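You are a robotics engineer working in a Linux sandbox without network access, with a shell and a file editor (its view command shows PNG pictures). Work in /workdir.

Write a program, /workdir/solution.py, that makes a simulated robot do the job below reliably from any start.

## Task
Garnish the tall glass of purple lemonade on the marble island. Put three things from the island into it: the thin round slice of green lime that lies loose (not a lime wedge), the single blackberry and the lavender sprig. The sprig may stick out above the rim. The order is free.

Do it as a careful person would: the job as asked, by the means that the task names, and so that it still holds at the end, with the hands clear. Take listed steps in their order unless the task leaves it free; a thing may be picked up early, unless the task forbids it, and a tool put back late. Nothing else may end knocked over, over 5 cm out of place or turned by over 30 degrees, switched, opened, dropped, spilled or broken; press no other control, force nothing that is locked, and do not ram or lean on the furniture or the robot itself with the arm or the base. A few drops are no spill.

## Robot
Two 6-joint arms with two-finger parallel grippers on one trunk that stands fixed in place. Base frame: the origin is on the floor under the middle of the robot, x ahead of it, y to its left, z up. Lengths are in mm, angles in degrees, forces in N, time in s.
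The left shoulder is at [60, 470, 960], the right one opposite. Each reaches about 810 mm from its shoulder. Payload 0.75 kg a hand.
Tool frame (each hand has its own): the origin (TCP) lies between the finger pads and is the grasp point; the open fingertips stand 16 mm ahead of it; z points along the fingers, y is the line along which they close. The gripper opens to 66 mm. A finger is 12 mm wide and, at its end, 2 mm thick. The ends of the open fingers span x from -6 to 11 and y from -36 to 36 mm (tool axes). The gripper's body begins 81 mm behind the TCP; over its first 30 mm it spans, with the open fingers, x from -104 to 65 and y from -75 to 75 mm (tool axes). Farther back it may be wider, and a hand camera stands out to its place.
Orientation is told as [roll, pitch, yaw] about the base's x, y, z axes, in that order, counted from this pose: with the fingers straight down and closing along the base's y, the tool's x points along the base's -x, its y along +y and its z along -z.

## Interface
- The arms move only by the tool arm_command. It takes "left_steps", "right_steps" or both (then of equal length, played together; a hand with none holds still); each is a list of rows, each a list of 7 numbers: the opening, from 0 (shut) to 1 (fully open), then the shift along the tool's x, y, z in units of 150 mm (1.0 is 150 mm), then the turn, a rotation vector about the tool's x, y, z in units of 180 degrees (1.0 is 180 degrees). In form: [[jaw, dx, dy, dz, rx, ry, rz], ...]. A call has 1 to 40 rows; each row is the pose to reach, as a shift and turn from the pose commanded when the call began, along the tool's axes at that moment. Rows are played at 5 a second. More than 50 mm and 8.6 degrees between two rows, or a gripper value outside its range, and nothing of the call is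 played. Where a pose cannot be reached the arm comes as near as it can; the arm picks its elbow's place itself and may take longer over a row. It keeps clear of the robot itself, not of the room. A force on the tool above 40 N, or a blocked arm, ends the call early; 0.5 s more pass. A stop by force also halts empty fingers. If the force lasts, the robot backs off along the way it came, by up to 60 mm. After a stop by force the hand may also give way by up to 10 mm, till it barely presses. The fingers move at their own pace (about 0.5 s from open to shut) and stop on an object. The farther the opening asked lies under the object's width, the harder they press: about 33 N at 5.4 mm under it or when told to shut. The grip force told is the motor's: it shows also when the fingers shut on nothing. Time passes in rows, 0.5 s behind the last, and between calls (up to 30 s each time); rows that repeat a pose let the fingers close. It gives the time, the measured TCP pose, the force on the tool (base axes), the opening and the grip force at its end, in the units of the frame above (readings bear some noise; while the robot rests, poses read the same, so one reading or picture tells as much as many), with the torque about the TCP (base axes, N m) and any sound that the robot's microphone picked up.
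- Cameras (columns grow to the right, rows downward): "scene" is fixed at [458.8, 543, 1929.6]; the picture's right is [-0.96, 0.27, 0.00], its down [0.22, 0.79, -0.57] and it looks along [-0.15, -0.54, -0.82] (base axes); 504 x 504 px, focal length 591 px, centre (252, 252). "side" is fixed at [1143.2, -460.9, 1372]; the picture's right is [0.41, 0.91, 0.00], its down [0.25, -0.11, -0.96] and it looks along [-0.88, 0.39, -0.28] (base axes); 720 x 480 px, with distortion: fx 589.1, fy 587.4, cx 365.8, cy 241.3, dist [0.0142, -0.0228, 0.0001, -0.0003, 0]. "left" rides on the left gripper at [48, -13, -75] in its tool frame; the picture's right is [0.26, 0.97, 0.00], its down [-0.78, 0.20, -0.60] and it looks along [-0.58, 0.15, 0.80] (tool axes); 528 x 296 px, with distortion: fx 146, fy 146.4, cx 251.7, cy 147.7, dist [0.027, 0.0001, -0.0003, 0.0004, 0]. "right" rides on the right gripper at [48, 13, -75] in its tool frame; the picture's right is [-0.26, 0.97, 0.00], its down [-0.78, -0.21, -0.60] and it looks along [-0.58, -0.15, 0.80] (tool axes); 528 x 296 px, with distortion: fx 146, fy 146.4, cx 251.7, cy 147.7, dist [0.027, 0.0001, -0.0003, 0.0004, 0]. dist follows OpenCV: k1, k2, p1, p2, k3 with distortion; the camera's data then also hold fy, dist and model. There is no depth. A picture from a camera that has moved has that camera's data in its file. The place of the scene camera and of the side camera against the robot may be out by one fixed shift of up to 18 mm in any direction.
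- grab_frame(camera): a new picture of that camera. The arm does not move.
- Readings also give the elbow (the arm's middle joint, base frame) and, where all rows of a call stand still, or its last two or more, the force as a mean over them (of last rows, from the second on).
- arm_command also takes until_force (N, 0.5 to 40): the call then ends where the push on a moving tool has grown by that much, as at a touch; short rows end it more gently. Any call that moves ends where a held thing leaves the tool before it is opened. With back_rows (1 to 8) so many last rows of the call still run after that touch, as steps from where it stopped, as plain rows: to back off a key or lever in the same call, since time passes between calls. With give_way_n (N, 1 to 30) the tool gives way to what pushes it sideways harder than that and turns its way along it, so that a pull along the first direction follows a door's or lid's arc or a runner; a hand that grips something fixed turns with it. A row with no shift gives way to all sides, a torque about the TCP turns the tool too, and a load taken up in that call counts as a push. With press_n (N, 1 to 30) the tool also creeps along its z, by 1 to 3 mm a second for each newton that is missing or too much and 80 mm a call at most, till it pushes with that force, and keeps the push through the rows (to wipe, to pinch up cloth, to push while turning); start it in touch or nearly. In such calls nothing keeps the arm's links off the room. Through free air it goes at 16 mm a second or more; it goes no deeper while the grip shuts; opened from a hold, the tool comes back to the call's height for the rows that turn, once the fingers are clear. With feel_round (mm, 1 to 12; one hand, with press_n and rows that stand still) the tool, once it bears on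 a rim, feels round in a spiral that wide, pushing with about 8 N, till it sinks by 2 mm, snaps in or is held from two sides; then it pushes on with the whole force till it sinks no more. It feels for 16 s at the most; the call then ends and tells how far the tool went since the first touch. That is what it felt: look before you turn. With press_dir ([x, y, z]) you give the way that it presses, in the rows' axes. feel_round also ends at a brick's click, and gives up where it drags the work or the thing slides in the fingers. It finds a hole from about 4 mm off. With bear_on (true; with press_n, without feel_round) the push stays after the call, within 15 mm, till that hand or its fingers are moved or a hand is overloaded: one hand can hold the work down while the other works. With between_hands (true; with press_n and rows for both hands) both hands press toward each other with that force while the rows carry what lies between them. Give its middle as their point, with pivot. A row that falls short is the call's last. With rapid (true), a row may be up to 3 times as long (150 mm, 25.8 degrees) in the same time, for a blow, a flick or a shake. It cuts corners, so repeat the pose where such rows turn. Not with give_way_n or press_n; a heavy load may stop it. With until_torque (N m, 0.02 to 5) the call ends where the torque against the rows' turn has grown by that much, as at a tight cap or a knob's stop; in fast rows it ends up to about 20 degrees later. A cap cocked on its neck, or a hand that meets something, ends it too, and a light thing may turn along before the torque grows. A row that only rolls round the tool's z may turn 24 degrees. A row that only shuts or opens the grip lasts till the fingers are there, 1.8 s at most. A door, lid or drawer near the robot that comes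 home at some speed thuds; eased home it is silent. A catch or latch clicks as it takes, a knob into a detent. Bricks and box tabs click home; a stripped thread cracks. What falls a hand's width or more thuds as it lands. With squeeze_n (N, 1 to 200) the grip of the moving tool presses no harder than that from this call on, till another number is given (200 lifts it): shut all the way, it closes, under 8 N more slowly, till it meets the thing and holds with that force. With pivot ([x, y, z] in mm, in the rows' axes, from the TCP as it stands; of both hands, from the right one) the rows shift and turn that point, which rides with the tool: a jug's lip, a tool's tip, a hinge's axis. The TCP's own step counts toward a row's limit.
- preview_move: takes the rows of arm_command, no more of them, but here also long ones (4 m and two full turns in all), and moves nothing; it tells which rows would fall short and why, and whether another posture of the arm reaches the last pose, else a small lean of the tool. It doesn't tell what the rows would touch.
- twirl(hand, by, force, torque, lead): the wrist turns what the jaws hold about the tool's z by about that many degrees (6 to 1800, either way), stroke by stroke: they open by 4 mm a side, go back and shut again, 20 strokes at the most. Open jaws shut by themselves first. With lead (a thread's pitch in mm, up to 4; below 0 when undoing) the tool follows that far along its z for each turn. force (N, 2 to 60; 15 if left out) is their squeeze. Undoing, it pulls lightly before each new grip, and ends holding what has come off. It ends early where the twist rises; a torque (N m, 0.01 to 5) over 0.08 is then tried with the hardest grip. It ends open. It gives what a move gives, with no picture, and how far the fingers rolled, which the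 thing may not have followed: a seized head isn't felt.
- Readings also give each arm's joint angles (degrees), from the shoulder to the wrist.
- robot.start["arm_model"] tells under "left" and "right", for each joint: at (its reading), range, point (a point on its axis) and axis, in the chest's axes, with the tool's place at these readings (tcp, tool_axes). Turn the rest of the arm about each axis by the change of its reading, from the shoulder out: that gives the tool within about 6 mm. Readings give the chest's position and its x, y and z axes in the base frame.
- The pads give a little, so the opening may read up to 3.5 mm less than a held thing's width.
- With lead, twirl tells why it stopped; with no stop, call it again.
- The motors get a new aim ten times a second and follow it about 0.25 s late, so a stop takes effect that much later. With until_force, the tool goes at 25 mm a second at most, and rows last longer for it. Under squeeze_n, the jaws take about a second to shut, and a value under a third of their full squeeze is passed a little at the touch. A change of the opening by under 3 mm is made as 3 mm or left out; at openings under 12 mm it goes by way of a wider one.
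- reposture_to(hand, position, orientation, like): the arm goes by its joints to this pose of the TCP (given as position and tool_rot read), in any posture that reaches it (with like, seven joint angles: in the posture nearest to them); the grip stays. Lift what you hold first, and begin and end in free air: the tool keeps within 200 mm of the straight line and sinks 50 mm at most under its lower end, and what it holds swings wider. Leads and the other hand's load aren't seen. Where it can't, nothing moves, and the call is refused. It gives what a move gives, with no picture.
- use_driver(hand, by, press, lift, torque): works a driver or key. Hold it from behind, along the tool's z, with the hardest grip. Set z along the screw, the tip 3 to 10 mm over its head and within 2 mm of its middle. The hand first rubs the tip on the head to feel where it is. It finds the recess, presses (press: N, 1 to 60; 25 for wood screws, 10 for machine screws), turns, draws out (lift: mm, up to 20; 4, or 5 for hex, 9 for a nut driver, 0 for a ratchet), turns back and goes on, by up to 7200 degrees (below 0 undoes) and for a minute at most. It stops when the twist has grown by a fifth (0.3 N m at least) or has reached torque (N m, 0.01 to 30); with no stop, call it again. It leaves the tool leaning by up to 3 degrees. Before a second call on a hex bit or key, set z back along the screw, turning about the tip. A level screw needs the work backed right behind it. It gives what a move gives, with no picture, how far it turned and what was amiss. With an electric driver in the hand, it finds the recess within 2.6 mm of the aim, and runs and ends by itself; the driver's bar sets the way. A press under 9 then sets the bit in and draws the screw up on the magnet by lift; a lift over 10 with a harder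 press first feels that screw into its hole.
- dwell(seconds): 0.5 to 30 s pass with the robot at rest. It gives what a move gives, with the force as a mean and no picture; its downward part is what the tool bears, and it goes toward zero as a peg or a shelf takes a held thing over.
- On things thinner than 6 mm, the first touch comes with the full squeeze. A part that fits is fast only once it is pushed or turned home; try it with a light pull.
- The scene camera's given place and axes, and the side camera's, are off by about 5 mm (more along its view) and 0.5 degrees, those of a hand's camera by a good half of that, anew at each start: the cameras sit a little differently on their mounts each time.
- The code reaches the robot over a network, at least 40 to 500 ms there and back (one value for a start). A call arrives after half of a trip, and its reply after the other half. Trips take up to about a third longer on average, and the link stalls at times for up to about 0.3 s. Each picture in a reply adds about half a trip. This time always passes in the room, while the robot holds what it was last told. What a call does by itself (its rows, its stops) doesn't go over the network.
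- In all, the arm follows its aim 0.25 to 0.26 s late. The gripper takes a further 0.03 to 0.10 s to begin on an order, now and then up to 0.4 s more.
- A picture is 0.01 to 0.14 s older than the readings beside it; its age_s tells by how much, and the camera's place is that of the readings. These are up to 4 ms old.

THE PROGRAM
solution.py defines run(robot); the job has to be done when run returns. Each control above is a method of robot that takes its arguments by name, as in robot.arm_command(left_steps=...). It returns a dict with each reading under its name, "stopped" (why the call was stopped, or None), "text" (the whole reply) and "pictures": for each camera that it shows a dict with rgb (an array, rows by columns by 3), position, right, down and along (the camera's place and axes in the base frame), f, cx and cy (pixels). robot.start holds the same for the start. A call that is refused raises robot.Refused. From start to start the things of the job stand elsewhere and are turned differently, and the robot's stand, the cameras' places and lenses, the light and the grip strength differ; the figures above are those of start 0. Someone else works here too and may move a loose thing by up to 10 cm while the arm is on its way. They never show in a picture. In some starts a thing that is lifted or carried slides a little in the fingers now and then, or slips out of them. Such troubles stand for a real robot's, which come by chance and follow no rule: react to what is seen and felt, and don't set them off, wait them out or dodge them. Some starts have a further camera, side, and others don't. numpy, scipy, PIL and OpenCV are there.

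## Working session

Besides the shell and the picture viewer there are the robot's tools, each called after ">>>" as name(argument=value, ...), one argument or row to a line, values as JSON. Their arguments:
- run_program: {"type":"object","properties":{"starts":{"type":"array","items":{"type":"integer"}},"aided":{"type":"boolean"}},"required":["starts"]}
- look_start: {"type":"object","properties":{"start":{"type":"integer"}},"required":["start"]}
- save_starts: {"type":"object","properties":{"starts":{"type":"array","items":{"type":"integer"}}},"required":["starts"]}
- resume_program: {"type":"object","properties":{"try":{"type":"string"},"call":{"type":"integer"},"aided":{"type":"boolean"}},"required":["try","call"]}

Start 0 reads:
t: 0.0
left_position: [300.5, 470.3, 1158.1]
left_tool_rot: [-0.1, 0.5, 0.0]
left_ft_force: [0.0, 0.2, -0.5]
left_ft_torque: [0.01, -0.04, -0.01]
left_grip_width: 66.0
left_grasp_force: 0.0
left_joint angles: [-0.1, -19.2, 0.0, 90.8, 0.1, 108.9, -0.2]
left_elbow: [18.1, 470.0, 1263.0]
right_position: [300.3, -470.6, 1158.7]
right_tool_rot: [-0.1, 0.3, 0.1]
right_ft_force: [0.3, 0.5, 0.8]
right_ft_torque: [-0.01, 0.01, -0.03]
right_grip_width: 66.0
right_grasp_force: 0.1
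right_joint angles: [-0.1, -19.3, 0.0, 90.7, -0.1, 108.9, -0.2]
right_elbow: [16.8, -470.0, 1262.9]
chest position: [-0.1, 0.1, 959.8]
chest axes: [[1.0, 0.0, 0.0], [0.0, 1.0, 0.0], [0.0, 0.0, 1.0]]
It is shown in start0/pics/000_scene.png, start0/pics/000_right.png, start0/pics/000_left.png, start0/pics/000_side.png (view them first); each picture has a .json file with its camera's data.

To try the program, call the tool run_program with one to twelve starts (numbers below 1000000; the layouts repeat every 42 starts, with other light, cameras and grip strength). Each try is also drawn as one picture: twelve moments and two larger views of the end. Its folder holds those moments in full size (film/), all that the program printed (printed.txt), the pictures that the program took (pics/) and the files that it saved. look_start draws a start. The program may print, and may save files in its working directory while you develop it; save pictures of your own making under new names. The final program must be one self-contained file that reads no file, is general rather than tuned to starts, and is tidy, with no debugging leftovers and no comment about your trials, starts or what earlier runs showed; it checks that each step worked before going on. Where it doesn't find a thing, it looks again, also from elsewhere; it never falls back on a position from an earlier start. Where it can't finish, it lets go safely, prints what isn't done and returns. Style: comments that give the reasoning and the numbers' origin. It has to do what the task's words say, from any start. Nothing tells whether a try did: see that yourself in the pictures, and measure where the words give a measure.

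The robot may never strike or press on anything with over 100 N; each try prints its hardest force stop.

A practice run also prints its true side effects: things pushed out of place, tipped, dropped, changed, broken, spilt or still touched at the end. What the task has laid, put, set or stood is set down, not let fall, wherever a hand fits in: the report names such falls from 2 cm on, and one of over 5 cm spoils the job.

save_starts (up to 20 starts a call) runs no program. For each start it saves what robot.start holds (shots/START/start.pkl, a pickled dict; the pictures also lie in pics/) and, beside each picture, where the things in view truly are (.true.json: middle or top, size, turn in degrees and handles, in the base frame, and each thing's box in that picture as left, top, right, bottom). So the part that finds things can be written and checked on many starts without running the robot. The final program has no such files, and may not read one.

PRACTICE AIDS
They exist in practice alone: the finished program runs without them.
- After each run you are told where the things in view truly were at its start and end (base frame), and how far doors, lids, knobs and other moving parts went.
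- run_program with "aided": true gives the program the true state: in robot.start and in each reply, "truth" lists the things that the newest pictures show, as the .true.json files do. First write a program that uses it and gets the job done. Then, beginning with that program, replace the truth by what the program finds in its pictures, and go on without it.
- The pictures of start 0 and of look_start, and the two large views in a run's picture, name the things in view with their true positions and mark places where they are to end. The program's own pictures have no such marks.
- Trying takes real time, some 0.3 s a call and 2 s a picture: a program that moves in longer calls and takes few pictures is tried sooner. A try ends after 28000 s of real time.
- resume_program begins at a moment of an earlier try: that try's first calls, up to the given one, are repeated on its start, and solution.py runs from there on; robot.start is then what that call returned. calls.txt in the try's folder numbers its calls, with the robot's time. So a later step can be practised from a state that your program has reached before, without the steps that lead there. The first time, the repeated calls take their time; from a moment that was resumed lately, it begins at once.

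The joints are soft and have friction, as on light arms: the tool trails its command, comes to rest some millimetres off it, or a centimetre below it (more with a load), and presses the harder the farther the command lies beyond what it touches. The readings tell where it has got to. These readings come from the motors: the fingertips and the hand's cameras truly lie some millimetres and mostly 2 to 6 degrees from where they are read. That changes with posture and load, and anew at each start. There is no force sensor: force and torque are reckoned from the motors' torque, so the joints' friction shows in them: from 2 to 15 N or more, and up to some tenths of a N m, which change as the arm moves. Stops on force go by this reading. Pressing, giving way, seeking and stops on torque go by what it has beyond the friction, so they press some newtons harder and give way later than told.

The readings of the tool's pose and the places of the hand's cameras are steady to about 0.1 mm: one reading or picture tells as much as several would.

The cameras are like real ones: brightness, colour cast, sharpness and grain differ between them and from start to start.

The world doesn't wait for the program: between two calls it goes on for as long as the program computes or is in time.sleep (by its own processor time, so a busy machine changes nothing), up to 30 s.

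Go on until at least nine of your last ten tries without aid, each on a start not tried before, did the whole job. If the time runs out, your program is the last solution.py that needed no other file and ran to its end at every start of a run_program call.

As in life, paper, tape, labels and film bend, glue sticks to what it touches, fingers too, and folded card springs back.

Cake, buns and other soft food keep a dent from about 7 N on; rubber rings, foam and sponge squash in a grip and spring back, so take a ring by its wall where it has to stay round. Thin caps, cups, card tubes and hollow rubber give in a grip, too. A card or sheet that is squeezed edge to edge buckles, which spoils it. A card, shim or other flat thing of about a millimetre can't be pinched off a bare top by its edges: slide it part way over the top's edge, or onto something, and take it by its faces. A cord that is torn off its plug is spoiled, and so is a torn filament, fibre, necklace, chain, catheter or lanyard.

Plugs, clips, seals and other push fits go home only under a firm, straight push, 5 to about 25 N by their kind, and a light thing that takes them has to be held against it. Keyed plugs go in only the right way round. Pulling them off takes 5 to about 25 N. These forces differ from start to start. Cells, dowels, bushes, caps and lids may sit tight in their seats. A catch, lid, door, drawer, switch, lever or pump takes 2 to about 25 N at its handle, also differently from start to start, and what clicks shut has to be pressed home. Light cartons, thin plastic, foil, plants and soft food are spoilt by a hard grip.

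```bash
cd /workdir; ls -laR . | head -50; for f in start0/pics/*.json; do echo $f; cat $f; echo; done; nproc; free -g; python3 -V
```

```text
.:
total 16
drwxr-xr-x  4 agent agent 4096 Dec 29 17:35 .
drwxr-xr-x 22 root  root  4096 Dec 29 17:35 ..
drwxr-xr-x  2 agent agent 4096 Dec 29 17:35 pics
drwxr-xr-x  3 agent agent 4096 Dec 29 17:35 start0

./pics:
total 8
drwxr-xr-x 2 agent agent 4096 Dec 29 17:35 .
drwxr-xr-x 4 agent agent 4096 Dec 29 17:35 ..

./start0:
total 12
drwxr-xr-x 3 agent agent 4096 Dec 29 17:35 .
drwxr-xr-x 4 agent agent 4096 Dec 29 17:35 ..
drwxr-xr-x 2 agent agent 4096 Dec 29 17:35 pics

./start0/pics:
total 1404
drwxr-xr-x 2 agent agent   4096 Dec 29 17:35 .
drwxr-xr-x 3 agent agent   4096 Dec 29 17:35 ..
-rw-r--r-- 1 agent agent    273 Jan  1  1970 000_left.json
-rw-r--r-- 1 agent agent 223624 Jan  1  1970 000_left.png
-rw-r--r-- 1 agent agent    276 Jan  1  1970 000_right.json
-rw-r--r-- 1 agent agent 219784 Jan  1  1970 000_right.png
-rw-r--r-- 1 agent agent    194 Jan  1  1970 000_scene.json
-rw-r--r-- 1 agent agent 417940 Jan  1  1970 000_scene.png
-rw-r--r-- 1 agent agent    276 Jan  1  1970 000_side.json
-rw-r--r-- 1 agent agent 541976 Jan  1  1970 000_side.png
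start0/pics/000_left.json
{"position": [252.4, 458.1, 1234.2], "right": [-0.2552, 0.9669, -0.001], "down": [0.7804, 0.2066, 0.5901], "along": [0.5708, 0.1497, -0.8072], "f": 146.0, "cx": 251.7, "cy": 147.7, "fy": 146.4, "dist": [0.027, 0.0001, -0.0003, 0.0004, 0], "model": "radial", "age_s": 0.096}
start0/pics/000_right.json
{"position": [253.8, -458.7, 1233.1], "right": [0.2555, 0.9668, -0.0039], "down": [0.7786, -0.2033, 0.5937], "along": [0.5732, -0.1547, -0.8047], "f": 146.0, "cx": 251.7, "cy": 147.7, "fy": 146.4, "dist": [0.027, 0.0001, -0.0003, 0.0004, 0], "model": "radial", "age_s": 0.106}
start0/pics/000_scene.json
{"position": [458.8, 543.0, 1929.6], "right": [-0.9624, 0.2715, 0.0], "down": [0.2239, 0.7936, -0.5657], "along": [-0.1536, -0.5445, -0.8246], "f": 590.6, "cx": 252.0, "cy": 252.0, "age_s": 0.1}
start0/pics/000_side.json
{"position": [1143.2, -460.9, 1372.0], "right": [0.4054, 0.9141, 0.0], "down": [0.2535, -0.1124, -0.9608], "along": [-0.8783, 0.3895, -0.2773], "f": 589.1, "cx": 365.8, "cy": 241.3, "fy": 587.4, "dist": [0.0142, -0.0228, 0.0001, -0.0003, 0], "model": "radial", "age_s": 0.099}
2
               total        used        free      shared  buff/cache   available
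Mem:               3           0           3           0           0           3
Swap:              0           0           0
Python 3.13.15
```

View /workdir/start0/pics/000_scene.png

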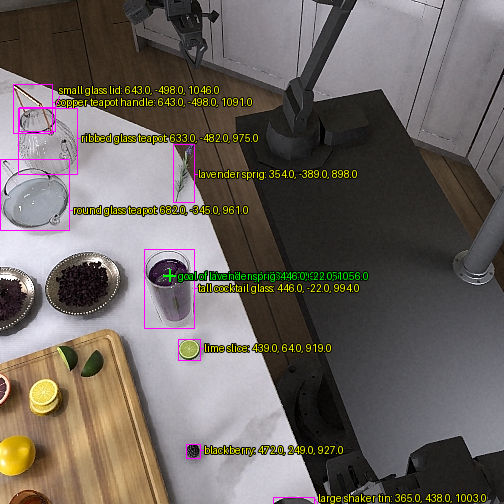

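View /workdir/start0/pics/000_side.png

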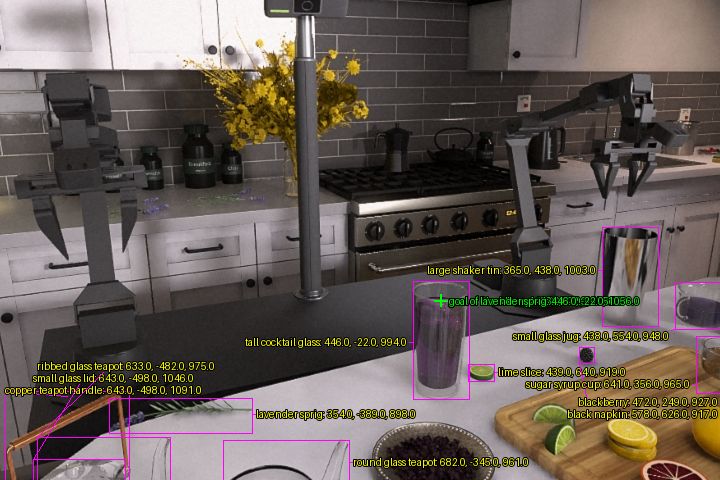

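View /workdir/start0/pics/000_left.png

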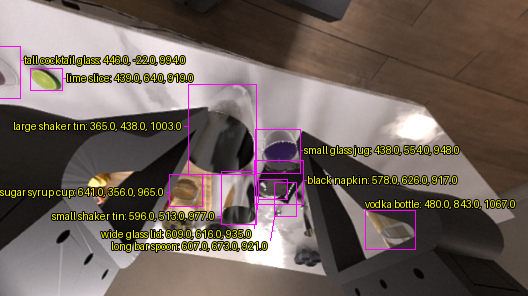

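View /workdir/start0/pics/000_right.png

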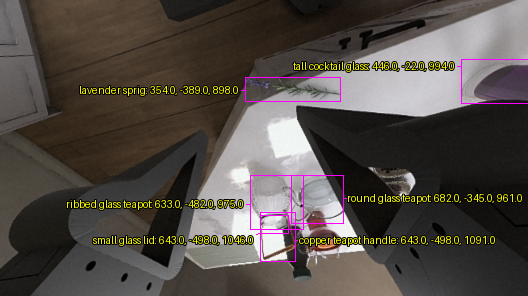

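>>> save_starts(
  starts=[0,1,2,3,4,5,6,7,8,9,10,11,12,13,14,15,16,17,18,19],
)

```text
shots/0: start.pkl, pics/000_scene.true.json, pics/000_right.true.json, pics/000_left.true.json, pics/000_side.true.json
shots/1: start.pkl, pics/000_scene.true.json, pics/000_right.true.json, pics/000_left.true.json, pics/000_side.true.json
shots/2: start.pkl, pics/000_scene.true.json, pics/000_right.true.json, pics/000_left.true.json, pics/000_side.true.json
shots/3: start.pkl, pics/000_scene.true.json, pics/000_right.true.json, pics/000_left.true.json, pics/000_side.true.json
shots/4: start.pkl, pics/000_scene.true.json, pics/000_right.true.json, pics/000_left.true.json, pics/000_side.true.json
shots/5: start.pkl, pics/000_scene.true.json, pics/000_right.true.json, pics/000_left.true.json, pics/000_side.true.json
shots/6: start.pkl, pics/000_scene.true.json, pics/000_right.true.json, pics/000_left.true.json, pics/000_side.true.json
shots/7: start.pkl, pics/000_scene.true.json, pics/000_right.true.json, pics/000_left.true.json, pics/000_side.true.json
shots/8: start.pkl, pics/000_scene.true.json, pics/000_right.true.json, pics/000_left.true.json, pics/000_side.true.json
shots/9: start.pkl, pics/000_scene.true.json, pics/000_right.true.json, pics/000_left.true.json, pics/000_side.true.json
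shots/10: start.pkl, pics/000_scene.true.json, pics/000_right.true.json, pics/000_left.true.json, pics/000_side.true.json
shots/11: start.pkl, pics/000_scene.true.json, pics/000_right.true.json, pics/000_left.true.json, pics/000_side.true.json
start 12: the simulator could not run this start; take another
shots/13: start.pkl, pics/000_scene.true.json, pics/000_right.true.json, pics/000_left.true.json, pics/000_side.true.json
shots/14: start.pkl, pics/000_scene.true.json, pics/000_right.true.json, pics/000_left.true.json, pics/000_side.true.json
shots/15: start.pkl, pics/000_scene.true.json, pics/000_right.true.json, pics/000_left.true.json, pics/000_side.true.json
shots/16: start.pkl, pics/000_scene.true.json, pics/000_right.true.json, pics/000_left.true.json, pics/000_side.true.json
shots/17: start.pkl, pics/000_scene.true.json, pics/000_right.true.json, pics/000_left.true.json, pics/000_side.true.json
shots/18: start.pkl, pics/000_scene.true.json, pics/000_right.true.json, pics/000_left.true.json, pics/000_side.true.json
shots/19: start.pkl, pics/000_scene.true.json, pics/000_right.true.json, pics/000_left.true.json, pics/000_side.true.json
```

```bash
cd /workdir; ls shots shots/0 shots/0/pics; cat shots/0/pics/000_scene.true.json; echo; python3 -c "
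import pickle
s=pickle.load(open('shots/0/start.pkl','rb'))
for k,v in s.items():
    if k=='pictures':
        for c,p in v.items():
            print(c,{a:(b if a!='rgb' else b.shape) for a,b in p.items()})
    else: print(k,repr(v))
"
```

```text
shots:
0
1
10
11
13
14
15
16
17
18
19
2
3
4
5
6
7
8
9

shots/0:
pics
start.pkl

shots/0/pics:
000_left.json
000_left.png
000_left.true.json
000_right.json
000_right.png
000_right.true.json
000_scene.json
000_scene.png
000_scene.true.json
000_side.json
000_side.png
000_side.true.json
{"time_s": 0.0, "things": [{"name": "lime slice", "centre": [439.0, 64.0, 919.0], "size": [40.0, 39.0, 8.0], "yaw": 21.0, "tilt": 0, "foot_top_z": [915.0, 923.0], "box": [178, 339, 200, 360]}, {"name": "tall cocktail glass", "centre": [446.0, -22.0, 994.0], "size": [80.0, 80.0, 158.0], "yaw": 90.0, "tilt": 0, "foot_top_z": [915.0, 1073.0], "box": [144, 249, 194, 328]}, {"name": "blackberry", "centre": [472.0, 249.0, 927.0], "size": [21.0, 21.0, 24.0], "yaw": -45.0, "tilt": 0, "foot_top_z": [915.0, 939.0], "box": [186, 444, 200, 458]}, {"name": "lavender sprig", "centre": [354.0, -389.0, 898.0], "size": [205.0, 33.0, 39.0], "yaw": -113.0, "tilt": 33, "foot_top_z": [868.0, 928.0], "box": [173, 144, 194, 202]}, {"name": "large shaker tin", "centre": [365.0, 438.0, 1003.0], "size": [93.0, 93.0, 175.0], "yaw": 90.0, "tilt": 0, "foot_top_z": [915.0, 1090.0], "box": [273, 497, 314, 504]}, {"name": "small glass jug", "centre": [438.0, 554.0, 948.0], "size": [120.0, 92.0, 67.0], "yaw": 90.0, "tilt": 0, "foot_top_z": [915.0, 982.0]}, {"name": "small shaker tin", "centre": [596.0, 513.0, 977.0], "size": [86.0, 86.0, 124.0], "yaw": 90.0, "tilt": 0, "foot_top_z": [915.0, 1039.0]}, {"name": "copper teapot handle", "centre": [643.0, -498.0, 1091.0], "moves": "turns",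 "axis": [-0.54, 0.84, 0.0], "pivot": [643.0, -498.0, 1025.0], "now": -0.0, "shut_open": [-124.0, 124.0], "box": [13, 84, 52, 133]}, {"name": "small glass lid", "centre": [643.0, -498.0, 1046.0], "size": [76.0, 76.0, 30.0], "yaw": 90.0, "tilt": 0, "foot_top_z": [1031.0, 1061.0], "box": [19, 107, 55, 131]}, {"name": "ribbed glass teapot", "centre": [633.0, -482.0, 975.0], "size": [155.0, 118.0, 120.0], "yaw": 123.0, "tilt": 0, "foot_top_z": [915.0, 1035.0], "box": [18, 108, 77, 174]}, {"name": "black napkin", "centre": [578.0, 626.0, 917.0], "corners": [[486.0, 692.0, 918.0], [490.0, 559.0, 916.0], [671.0, 560.0, 916.0], [665.0, 695.0, 916.0]], "top_z": 929.0, "own_corners": [[671.0, 560.0, 916.0], [672.0, 566.0, 917.0], [664.0, 564.0, 918.0], [664.0, 566.0, 919.0]], "lies_open": 0.26}, {"name": "sugar syrup cup", "centre": [641.0, 356.0, 965.0], "size": [87.0, 87.0, 56.0], "yaw": 90.0, "tilt": 0, "foot_top_z": [937.0, 993.0]}, {"name": "wide glass lid", "centre": [609.0, 616.0, 935.0], "size": [96.0, 96.0, 36.0], "yaw": 90.0, "tilt": 0, "foot_top_z": [917.0, 954.0]}, {"name": "long bar spoon", "centre": [607.0, 673.0, 921.0], "size": [298.0, 27.0, 14.0], "yaw": -175.0, "tilt": 1, "foot_top_z": [914.0, 929.0]}, {"name": "vodka bottle", "centre": [480.0, 843.0, 1067.0], "size": [78.0, 78.0, 303.0], "yaw": 82.0, "tilt": 0, "foot_top_z": [915.0, 1218.0]}, {"name": "round glass teapot", "centre": [682.0, -345.0, 961.0], "size": [231.0, 141.0, 93.0], "yaw": 118.0, "tilt": 0, "foot_top_z": [915.0, 1008.0], "box": [0, 159, 69, 230]}]}
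stopped None
text 't: 0.0\nleft_position: [300.5, 470.3, 1158.1]\nleft_tool_rot: [-0.1, 0.5, 0.0]\nleft_ft_force: [0.0, 0.2, -0.5]\nleft_ft_torque: [0.01, -0.04, -0.01]\nleft_grip_width: 66.0\nleft_grasp_force: 0.0\nleft_joint angles: [-0.1, -19.2, 0.0, 90.8, 0.1, 108.9, -0.2]\nleft_elbow: [18.1, 470.0, 1263.0]\nright_position: [300.3, -470.6, 1158.7]\nright_tool_rot: [-0.1, 0.3, 0.1]\nright_ft_force: [0.3, 0.5, 0.8]\nright_ft_torque: [-0.01, 0.01, -0.03]\nright_grip_width: 66.0\nright_grasp_force: 0.1\nright_joint angles: [-0.1, -19.3, 0.0, 90.7, -0.1, 108.9, -0.2]\nright_elbow: [16.8, -470.0, 1262.9]\nchest position: [-0.1, 0.1, 959.8]\nchest axes: [[1.0, 0.0, 0.0], [0.0, 1.0, 0.0], [0.0, 0.0, 1.0]]'
t 0.0
left_position [300.5, 470.3, 1158.1]
left_tool_rot [-0.1, 0.5, 0.0]
left_ft_force [0.0, 0.2, -0.5]
left_ft_torque [0.01, -0.04, -0.01]
left_grip_width 66.0
left_grasp_force 0.0
left_joint angles [-0.1, -19.2, 0.0, 90.8, 0.1, 108.9, -0.2]
left_elbow [18.1, 470.0, 1263.0]
right_position [300.3, -470.6, 1158.7]
right_tool_rot [-0.1, 0.3, 0.1]
right_ft_force [0.3, 0.5, 0.8]
right_ft_torque [-0.01, 0.01, -0.03]
right_grip_width 66.0
right_grasp_force 0.1
right_joint angles [-0.1, -19.3, 0.0, 90.7, -0.1, 108.9, -0.2]
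right_elbow [16.8, -470.0, 1262.9]
chest position [-0.1, 0.1, 959.8]
chest axes [[1.0, 0.0, 0.0], [0.0, 1.0, 0.0], [0.0, 0.0, 1.0]]
scene {'position': array([ 458.8,  543. , 1929.6]), 'right': array([-0.9624,  0.2715,  0.    ]), 'down': array([ 0.2239,  0.7936, -0.5657]), 'along': array([-0.1536, -0.5445, -0.8246]), 'f': 590.6, 'cx': 252.0, 'cy': 252.0, 'age_s': 0.1, 'rgb': (504, 504, 3)}
right {'position': array([ 253.8, -458.7, 1233.1]), 'right': array([ 0.2555,  0.9668, -0.0039]), 'down': array([ 0.7786, -0.2033,  0.5937]), 'along': array([ 0.5732, -0.1547, -0.8047]), 'f': 146.0, 'cx': 251.7, 'cy': 147.7, 'fy': 146.4, 'dist': array([ 0.027 ,  0.0001, -0.0003,  0.0004,  0.    ]), 'model': 'radial', 'age_s': 0.106, 'rgb': (296, 528, 3)}
left {'position': array([ 252.4,  458.1, 1234.2]), 'right': array([-0.2552,  0.9669, -0.001 ]), 'down': array([0.7804, 0.2066, 0.5901]), 'along': array([ 0.5708,  0.1497, -0.8072]), 'f': 146.0, 'cx': 251.7, 'cy': 147.7, 'fy': 146.4, 'dist': array([ 0.027 ,  0.0001, -0.0003,  0.0004,  0.    ]), 'model': 'radial', 'age_s': 0.096, 'rgb': (296, 528, 3)}
side {'position': array([1143.2, -460.9, 1372. ]), 'right': array([0.4054, 0.9141, 0.    ]), 'down': array([ 0.2535, -0.1124, -0.9608]), 'along': array([-0.8783,  0.3895, -0.2773]), 'f': 589.1, 'cx': 365.8, 'cy': 241.3, 'fy': 587.4, 'dist': array([ 0.0142, -0.0228,  0.0001, -0.0003,  0.    ]), 'model': 'radial', 'age_s': 0.099, 'rgb': (480, 720, 3)}
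arm_model {'left': {'at': [-0.13, -19.2, 0.0, 90.79, 0.08, 108.93, -0.18], 'range': [[-175.0, 175.0], [-104.0, 70.0], [0.0, 0.0], [2.0, 178.0], [-175.0, 175.0], [-105.0, 126.0], [-175.0, 175.0]], 'point': [[60.0, 470.0, -48.0], [60.0, 470.0, 0.0], [60.0, 470.0, 0.0], [17.6, 469.9, 302.9], [207.4, 470.3, 366.0], [302.2, 470.6, 397.6], [301.3, 470.4, 292.9]], 'axis': [[0.0, 0.0, -1.0], [-0.0023, 1.0, 0.0], [0.0, 0.0, 0.0], [-0.0023, 1.0, 0.0], [-0.9488, -0.0022, -0.3157], [-0.0019, 1.0, -0.0014], [0.0091, 0.0014, 1.0]], 'slides': [False, False, False, False, False, False, False], 'tcp': [300.5, 470.3, 197.9], 'tool_axes': [[-1.0, 0.0005, 0.0083], [0.0005, 1.0, -0.0014], [-0.0083, -0.0014, -1.0]]}, 'right': {'at': [-0.07, -19.3, 0.0, 90.75, -0.09, 108.92, -0.2], 'range': [[-175.0, 175.0], [-104.0, 70.0], [0.0, 0.0], [2.0, 178.0], [-175.0, 175.0], [-105.0, 126.0], [-175.0, 175.0]], 'point': [[60.0, -470.0, -48.1], [60.0, -470.0, 0.0], [60.0, -470.0, 0.0], [17.1, -469.9, 302.8], [206.7, -470.2, 366.5], [301.5, -470.3, 398.3], [300.8, -470.5, 293.5]], 'axis': [[0.0, 0.0, 1.0], [0.0013, 1.0, 0.0], [0.0, 0.0, 0.0], [0.0013, 1.0, 0.0], [0.948, -0.0012, 0.3181], [0.0018, 1.0, -0.0014], [-0.0065, -0.0014, -1.0]], 'slides': [False, False, False, False, False, False, False], 'tcp': [300.3, -470.6, 198.5], 'tool_axes': [[-1.0, -0.001, 0.0057], [-0.001, 1.0, -0.0014], [-0.0057, -0.0014, -1.0]]}}
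```

```bash
cd /workdir; cat > summ.py <<'E'
import json,glob,pickle,sys
import numpy as np
ids=sorted(int(x.split('/')[1]) for x in glob.glob('shots/*'))
for i in ids:
    th={}
    for f in glob.glob(f'shots/{i}/pics/*.true.json'):
        for t in json.load(open(f))['things']: th[t['name']]=t
    s=pickle.load(open(f'shots/{i}/start.pkl','rb'))
    print(i, list(s['pictures']), 'scene',s['pictures']['scene']['position'],s['pictures']['scene']['along'],s['pictures']['scene']['f'], 'side', s['pictures'].get('side',{}).get('position'), 'L',s['left_position'],'R',s['right_position'],s['chest position'])
    for n in ['tall cocktail glass','lime slice','blackberry','lavender sprig']:
        t=th.get(n)
        print('   ',n, t and (t['centre'],t['size'],t['yaw'],t['tilt'],t['foot_top_z']))
E
python3 summ.py
cat > mont.py <<'E'
import sys
from PIL import Image, ImageDraw
def mont(files,out,cols,scale=1,labels=None):
    ims=[Image.open(f).convert('RGB') if isinstance(f,str) else f for f in files]
    w=max(i.width for i in ims);h=max(i.height for i in ims)
    w=int(w*scale);h=int(h*scale)
    rows=(len(ims)+cols-1)//cols
    M=Image.new('RGB',(w*cols,h*rows))
    for k,im in enumerate(ims):
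        im=im.resize((int(im.width*scale),int(im.height*scale)),Image.LANCZOS)
        if labels: ImageDraw.Draw(im).text((3,3),str(labels[k]),fill=(255,255,0))
        M.paste(im,((k%cols)*w,(k//cols)*h))
    M.save(out)
E
python3 -c "
from mont import *
ids=[0,1,2,3,4,5,6,7,8]
mont([f'shots/{i}/pics/000_scene.png' for i in ids],'m1.png',3,1,ids)
ids=[9,10,11,13,14,15,16,17,18]
mont([f'shots/{i}/pics/000_scene.png' for i in ids],'m2.png',3,1,ids)
"
```

```text
0 ['scene', 'right', 'left', 'side'] scene [ 458.8  543.  1929.6] [-0.1536 -0.5445 -0.8246] 590.6 side [1143.2 -460.9 1372. ] L [300.5, 470.3, 1158.1] R [300.3, -470.6, 1158.7] [-0.1, 0.1, 959.8]
    tall cocktail glass ([446.0, -22.0, 994.0], [80.0, 80.0, 158.0], 90.0, 0, [915.0, 1073.0])
    lime slice ([439.0, 64.0, 919.0], [40.0, 39.0, 8.0], 21.0, 0, [915.0, 923.0])
    blackberry ([472.0, 249.0, 927.0], [21.0, 21.0, 24.0], -45.0, 0, [915.0, 939.0])
    lavender sprig ([354.0, -389.0, 898.0], [205.0, 33.0, 39.0], -113.0, 33, [868.0, 928.0])
1 ['scene', 'right', 'left', 'side'] scene [ 633.9  725.  1590. ] [-0.3955 -0.719  -0.5715] 573.2 side [1133.9   83.1 1519.9] L [300.4, 469.7, 1158.0] R [300.1, -470.1, 1158.5] [-0.0, -0.1, 960.0]
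    tall cocktail glass ([446.0, 28.0, 994.0], [80.0, 80.0, 158.0], 90.0, 0, [915.0, 1073.0])
    lime slice ([467.0, 266.0, 919.0], [40.0, 39.0, 8.0], -56.0, 0, [915.0, 923.0])
    blackberry ([471.0, 129.0, 927.0], [21.0, 21.0, 24.0], 52.0, 0, [915.0, 939.0])
    lavender sprig ([426.0, -176.0, 927.0], [205.0, 33.0, 39.0], 105.0, 160, [902.0, 952.0])
2 ['scene', 'right', 'left', 'side'] scene [ -74.4  408.2 1853.7] [ 0.464  -0.4404 -0.7686] 594.3 side [1073.7  353.4 1523.4] L [300.2, 470.4, 1158.1] R [300.5, -469.8, 1158.1] [0.2, -0.0, 960.0]
    tall cocktail glass ([446.0, 28.0, 994.0], [80.0, 80.0, 158.0], 90.0, 0, [915.0, 1073.0])
    lime slice ([462.0, 280.0, 919.0], [40.0, 39.0, 8.0], -98.0, 0, [915.0, 923.0])
    blackberry ([440.0, 106.0, 927.0], [21.0, 21.0, 24.0], 118.0, 0, [915.0, 939.0])
    lavender sprig ([452.0, -232.0, 927.0], [205.0, 33.0, 39.0], 76.0, 160, [902.0, 952.0])
3 ['scene', 'right', 'left', 'side'] scene [-278.7  693.9 2047.5] [ 0.4889 -0.512  -0.7063] 692.4 side [1006.   605.3 1448.6] L [300.2, 470.2, 1158.5] R [300.3, -470.0, 1158.4] [-0.1, -0.0, 960.0]
    tall cocktail glass ([496.0, 78.0, 994.0], [80.0, 80.0, 158.0], 90.0, 0, [915.0, 1073.0])
    lime slice ([411.0, 124.0, 919.0], [40.0, 39.0, 8.0], 35.0, 0, [915.0, 923.0])
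    blackberry ([431.0, 210.0, 927.0], [21.0, 21.0, 24.0], -163.0, 0, [915.0, 939.0])
    lavender sprig ([452.0, -332.0, 927.0], [205.0, 33.0, 39.0], -67.0, 160, [902.0, 952.0])
4 ['scene', 'right', 'left', 'side'] scene [ 810.7  314.3 1851.4] [-0.4847 -0.3403 -0.8058] 621.8 side [1489.4  391.1 1386.2] L [300.5, 469.7, 1158.2] R [300.4, -470.3, 1158.5] [0.0, 0.0, 959.9]
    tall cocktail glass ([446.0, 28.0, 994.0], [80.0, 80.0, 158.0], 90.0, 0, [915.0, 1073.0])
    lime slice ([450.0, 267.0, 919.0], [40.0, 39.0, 8.0], -62.0, 0, [915.0, 923.0])
    blackberry ([403.0, 175.0, 927.0], [21.0, 21.0, 24.0], 129.0, 0, [915.0, 939.0])
    lavender sprig ([381.0, -283.0, 927.0], [205.0, 33.0, 39.0], -91.0, 160, [902.0, 952.0])
5 ['scene', 'right', 'left', 'side'] scene [ 828.5  216.7 1821.1] [-0.6057 -0.1924 -0.7721] 400.8 side [1385.2  451.3 1448.2] L [300.3, 469.8, 1158.0] R [299.9, -469.4, 1158.2] [0.2, -0.1, 959.9]
    tall cocktail glass ([396.0, 28.0, 994.0], [80.0, 80.0, 158.0], 90.0, 0, [915.0, 1073.0])
    lime slice ([318.0, 149.0, 919.0], [40.0, 39.0, 8.0], 2.0, 0, [915.0, 923.0])
    blackberry ([403.0, 333.0, 927.0], [21.0, 21.0, 24.0], 122.0, 0, [915.0, 939.0])
    lavender sprig ([302.0, -294.0, 927.0], [205.0, 33.0, 39.0], -89.0, 160, [902.0, 952.0])
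6 ['scene', 'right', 'left', 'side'] scene [ 644.7  633.3 1705.4] [-0.3767 -0.6031 -0.7032] 582.2 side [1547.5   10.9 1367.8] L [300.2, 470.3, 1158.5] R [300.8, -470.2, 1158.1] [0.1, -0.1, 959.9]
    tall cocktail glass ([446.0, 78.0, 994.0], [80.0, 80.0, 158.0], 90.0, 0, [915.0, 1073.0])
    lime slice ([396.0, 332.0, 919.0], [40.0, 39.0, 8.0], 45.0, 0, [915.0, 923.0])
    blackberry ([381.0, 176.0, 927.0], [21.0, 21.0, 24.0], -65.0, 0, [915.0, 939.0])
    lavender sprig ([405.0, -234.0, 927.0], [205.0, 33.0, 39.0], -36.0, 160, [902.0, 952.0])
7 ['scene', 'right', 'left', 'side'] scene [ 559.7  601.5 1779. ] [-0.2702 -0.5695 -0.7763] 558.9 side [1033.8  483.7 1381. ] L [300.8, 470.2, 1157.4] R [300.4, -469.4, 1158.7] [0.1, 0.1, 960.1]
    tall cocktail glass ([446.0, 28.0, 994.0], [80.0, 80.0, 158.0], 90.0, 0, [915.0, 1073.0])
    lime slice ([365.0, 109.0, 919.0], [40.0, 39.0, 8.0], 41.0, 0, [915.0, 923.0])
    blackberry ([430.0, 340.0, 927.0], [21.0, 21.0, 24.0], -13.0, 0, [915.0, 939.0])
    lavender sprig ([398.0, -288.0, 917.0], [205.0, 33.0, 39.0], -19.0, 117, [886.0, 947.0])
8 ['scene', 'right', 'left', 'side'] scene [-180.1  558.9 1749.6] [ 0.529  -0.5942 -0.6059] 664.9 side [1127.2  480.5 1399.5] L [300.6, 470.5, 1158.1] R [300.3, -470.8, 1158.1] [-0.0, 0.2, 959.9]
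    tall cocktail glass ([446.0, 28.0, 994.0], [80.0, 80.0, 158.0], 90.0, 0, [915.0, 1073.0])
    lime slice ([426.0, 118.0, 919.0], [40.0, 39.0, 8.0], -6.0, 0, [915.0, 923.0])
    blackberry ([460.0, 235.0, 927.0], [21.0, 21.0, 24.0], -19.0, 0, [915.0, 939.0])
    lavender sprig ([407.0, -384.0, 927.0], [205.0, 33.0, 39.0], -77.0, 160, [902.0, 952.0])
9 ['scene', 'right', 'left', 'side'] scene [-176.9  525.  1664. ] [ 0.6035 -0.5656 -0.5621] 569.2 side [1055.5 -495.9 1449.4] L [300.5, 469.5, 1157.7] R [300.3, -469.8, 1158.4] [0.1, 0.1, 960.0]
    tall cocktail glass ([446.0, -22.0, 994.0], [80.0, 80.0, 158.0], 90.0, 0, [915.0, 1073.0])
    lime slice ([468.0, 222.0, 919.0], [40.0, 39.0, 8.0], -13.0, 0, [915.0, 923.0])
    blackberry ([453.0, 306.0, 927.0], [21.0, 21.0, 24.0], -180.0, 0, [915.0, 939.0])
    lavender sprig ([425.0, -196.0, 927.0], [205.0, 33.0, 39.0], -168.0, 160, [902.0, 952.0])
10 ['scene', 'right', 'left', 'side'] scene [ 123.3  507.2 1903. ] [ 0.3454 -0.5206 -0.7808] 653.5 side [1146.1 -578.5 1405.2] L [300.4, 469.8, 1158.1] R [300.4, -469.7, 1158.3] [0.1, -0.1, 960.0]
    tall cocktail glass ([546.0, 28.0, 994.0], [80.0, 80.0, 158.0], 90.0, 0, [915.0, 1073.0])
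    lime slice ([528.0, 158.0, 919.0], [40.0, 39.0, 8.0], 91.0, 0, [915.0, 923.0])
    blackberry ([560.0, 296.0, 927.0], [21.0, 21.0, 24.0], -106.0, 0, [915.0, 939.0])
    lavender sprig ([504.0, -356.0, 927.0], [205.0, 33.0, 39.0], -62.0, 160, [902.0, 952.0])
11 ['scene', 'right', 'left', 'side'] scene [ 799.   651.9 1641.3] [-0.5054 -0.6389 -0.5799] 489.5 side [1280.1   51.8 1342.9] L [300.2, 470.1, 1158.8] R [300.8, -470.2, 1157.9] [-0.1, -0.1, 960.0]
    tall cocktail glass ([496.0, -22.0, 994.0], [80.0, 80.0, 158.0], 90.0, 0, [915.0, 1073.0])
    lime slice ([518.0, 174.0, 919.0], [40.0, 39.0, 8.0], -125.0, 0, [915.0, 923.0])
    blackberry ([428.0, 221.0, 927.0], [21.0, 21.0, 24.0], 53.0, 0, [915.0, 939.0])
    lavender sprig ([564.0, -253.0, 927.0], [205.0, 33.0, 39.0], 104.0, 160, [902.0, 952.0])
13 ['scene', 'right', 'left', 'side'] scene [ 848.   661.7 1646.5] [-0.538  -0.6168 -0.5745] 500.9 side [1446.4 -682.3 1395.8] L [300.2, 469.9, 1158.0] R [300.4, -470.4, 1158.6] [0.0, 0.0, 960.0]
    tall cocktail glass ([496.0, -22.0, 994.0], [80.0, 80.0, 158.0], 90.0, 0, [915.0, 1073.0])
    lime slice ([478.0, 244.0, 919.0], [40.0, 39.0, 8.0], 83.0, 0, [915.0, 923.0])
    blackberry ([416.0, 240.0, 927.0], [21.0, 21.0, 24.0], -173.0, 0, [915.0, 939.0])
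    lavender sprig ([458.0, -371.0, 927.0], [205.0, 33.0, 39.0], -26.0, 159, [902.0, 952.0])
14 ['scene', 'right', 'left', 'side'] scene [ 305.3  542.  1927.5] [ 0.0571 -0.5784 -0.8138] 666.6 side [1633.2   70.2 1407.7] L [300.2, 470.5, 1157.8] R [300.5, -469.7, 1158.3] [0.1, -0.2, 959.9]
    tall cocktail glass ([496.0, -22.0, 994.0], [80.0, 80.0, 158.0], 90.0, 0, [915.0, 1073.0])
    lime slice ([446.0, 79.0, 919.0], [40.0, 39.0, 8.0], -127.0, 0, [915.0, 923.0])
    blackberry ([472.0, 213.0, 927.0], [21.0, 21.0, 24.0], 26.0, 0, [915.0, 939.0])
    lavender sprig ([468.0, -336.0, 927.0], [205.0, 33.0, 39.0], -59.0, 160, [902.0, 952.0])
15 ['scene', 'right', 'left', 'side'] scene [ 981.4  115.2 1739.1] [-0.7417 -0.1004 -0.6632] 400.0 side [1467.3 -367.5 1427.7] L [301.0, 469.5, 1157.9] R [300.8, -469.5, 1158.4] [-0.0, 0.2, 959.8]
    tall cocktail glass ([446.0, 28.0, 994.0], [80.0, 80.0, 158.0], 90.0, 0, [915.0, 1073.0])
    lime slice ([373.0, 119.0, 919.0], [40.0, 39.0, 8.0], 20.0, 0, [915.0, 923.0])
    blackberry ([431.0, 222.0, 927.0], [21.0, 21.0, 24.0], -129.0, 0, [915.0, 939.0])
    lavender sprig ([331.0, -241.0, 927.0], [205.0, 33.0, 39.0], -81.0, 160, [902.0, 952.0])
16 ['scene', 'right', 'left', 'side'] scene [ 796.6  363.9 1847.1] [-0.4815 -0.4072 -0.7761] 614.2 side [1207.4 -198.5 1304.3] L [300.3, 470.4, 1157.8] R [300.5, -470.8, 1158.6] [-0.0, -0.0, 960.0]
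    tall cocktail glass ([446.0, 28.0, 994.0], [80.0, 80.0, 158.0], 90.0, 0, [915.0, 1073.0])
    lime slice ([447.0, 138.0, 919.0], [40.0, 39.0, 8.0], 162.0, 0, [915.0, 923.0])
    blackberry ([371.0, 214.0, 927.0], [21.0, 21.0, 24.0], 139.0, 0, [915.0, 939.0])
    lavender sprig ([475.0, -220.0, 927.0], [205.0, 33.0, 39.0], 132.0, 160, [902.0, 952.0])
17 ['scene', 'right', 'left', 'side'] scene [ 350.7   15.2 2058.3] [-0.0803 -0.0384 -0.996 ] 658.8 side [1111.5 -175.1 1432.4] L [300.4, 469.5, 1157.9] R [300.0, -469.9, 1158.4] [0.1, -0.1, 960.1]
    tall cocktail glass ([396.0, -22.0, 994.0], [80.0, 80.0, 158.0], 90.0, 0, [915.0, 1073.0])
    lime slice ([385.0, 218.0, 919.0], [40.0, 39.0, 8.0], -93.0, 0, [915.0, 923.0])
    blackberry ([413.0, 270.0, 927.0], [21.0, 21.0, 24.0], -172.0, 0, [915.0, 939.0])
    lavender sprig ([395.0, -227.0, 927.0], [205.0, 33.0, 39.0], 84.0, 160, [902.0, 952.0])
18 ['scene', 'right', 'left', 'side'] scene [ 543.2  511.2 1852.6] [-0.2619 -0.4828 -0.8357] 636.8 side [1170.    -0.  1338.8] L [300.5, 468.8, 1158.0] R [300.3, -470.0, 1158.2] [-0.0, -0.0, 960.0]
    tall cocktail glass ([396.0, 78.0, 994.0], [80.0, 80.0, 158.0], 90.0, 0, [915.0, 1073.0])
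    lime slice ([324.0, 180.0, 919.0], [40.0, 39.0, 8.0], 142.0, 0, [915.0, 923.0])
    blackberry ([378.0, 309.0, 927.0], [21.0, 21.0, 24.0], -69.0, 0, [915.0, 939.0])
    lavender sprig ([458.0, -148.0, 927.0], [205.0, 33.0, 39.0], 80.0, 160, [902.0, 952.0])
19 ['scene', 'right', 'left', 'side'] scene [ 969.7  306.1 1620.7] [-0.8051 -0.2791 -0.5233] 399.5 side [ 969.1  997.6 1424.5] L [300.6, 469.2, 1157.8] R [300.1, -470.3, 1158.3] [-0.1, 0.0, 959.9]
    tall cocktail glass ([396.0, -22.0, 994.0], [80.0, 80.0, 158.0], 90.0, 0, [915.0, 1073.0])
    lime slice ([313.0, 104.0, 919.0], [40.0, 39.0, 8.0], -59.0, 0, [915.0, 923.0])
    blackberry ([328.0, 40.0, 927.0], [21.0, 21.0, 24.0], -144.0, 0, [915.0, 939.0])
    lavender sprig ([387.0, -241.0, 927.0], [205.0, 33.0, 39.0], 70.0, 160, [902.0, 952.0])
```

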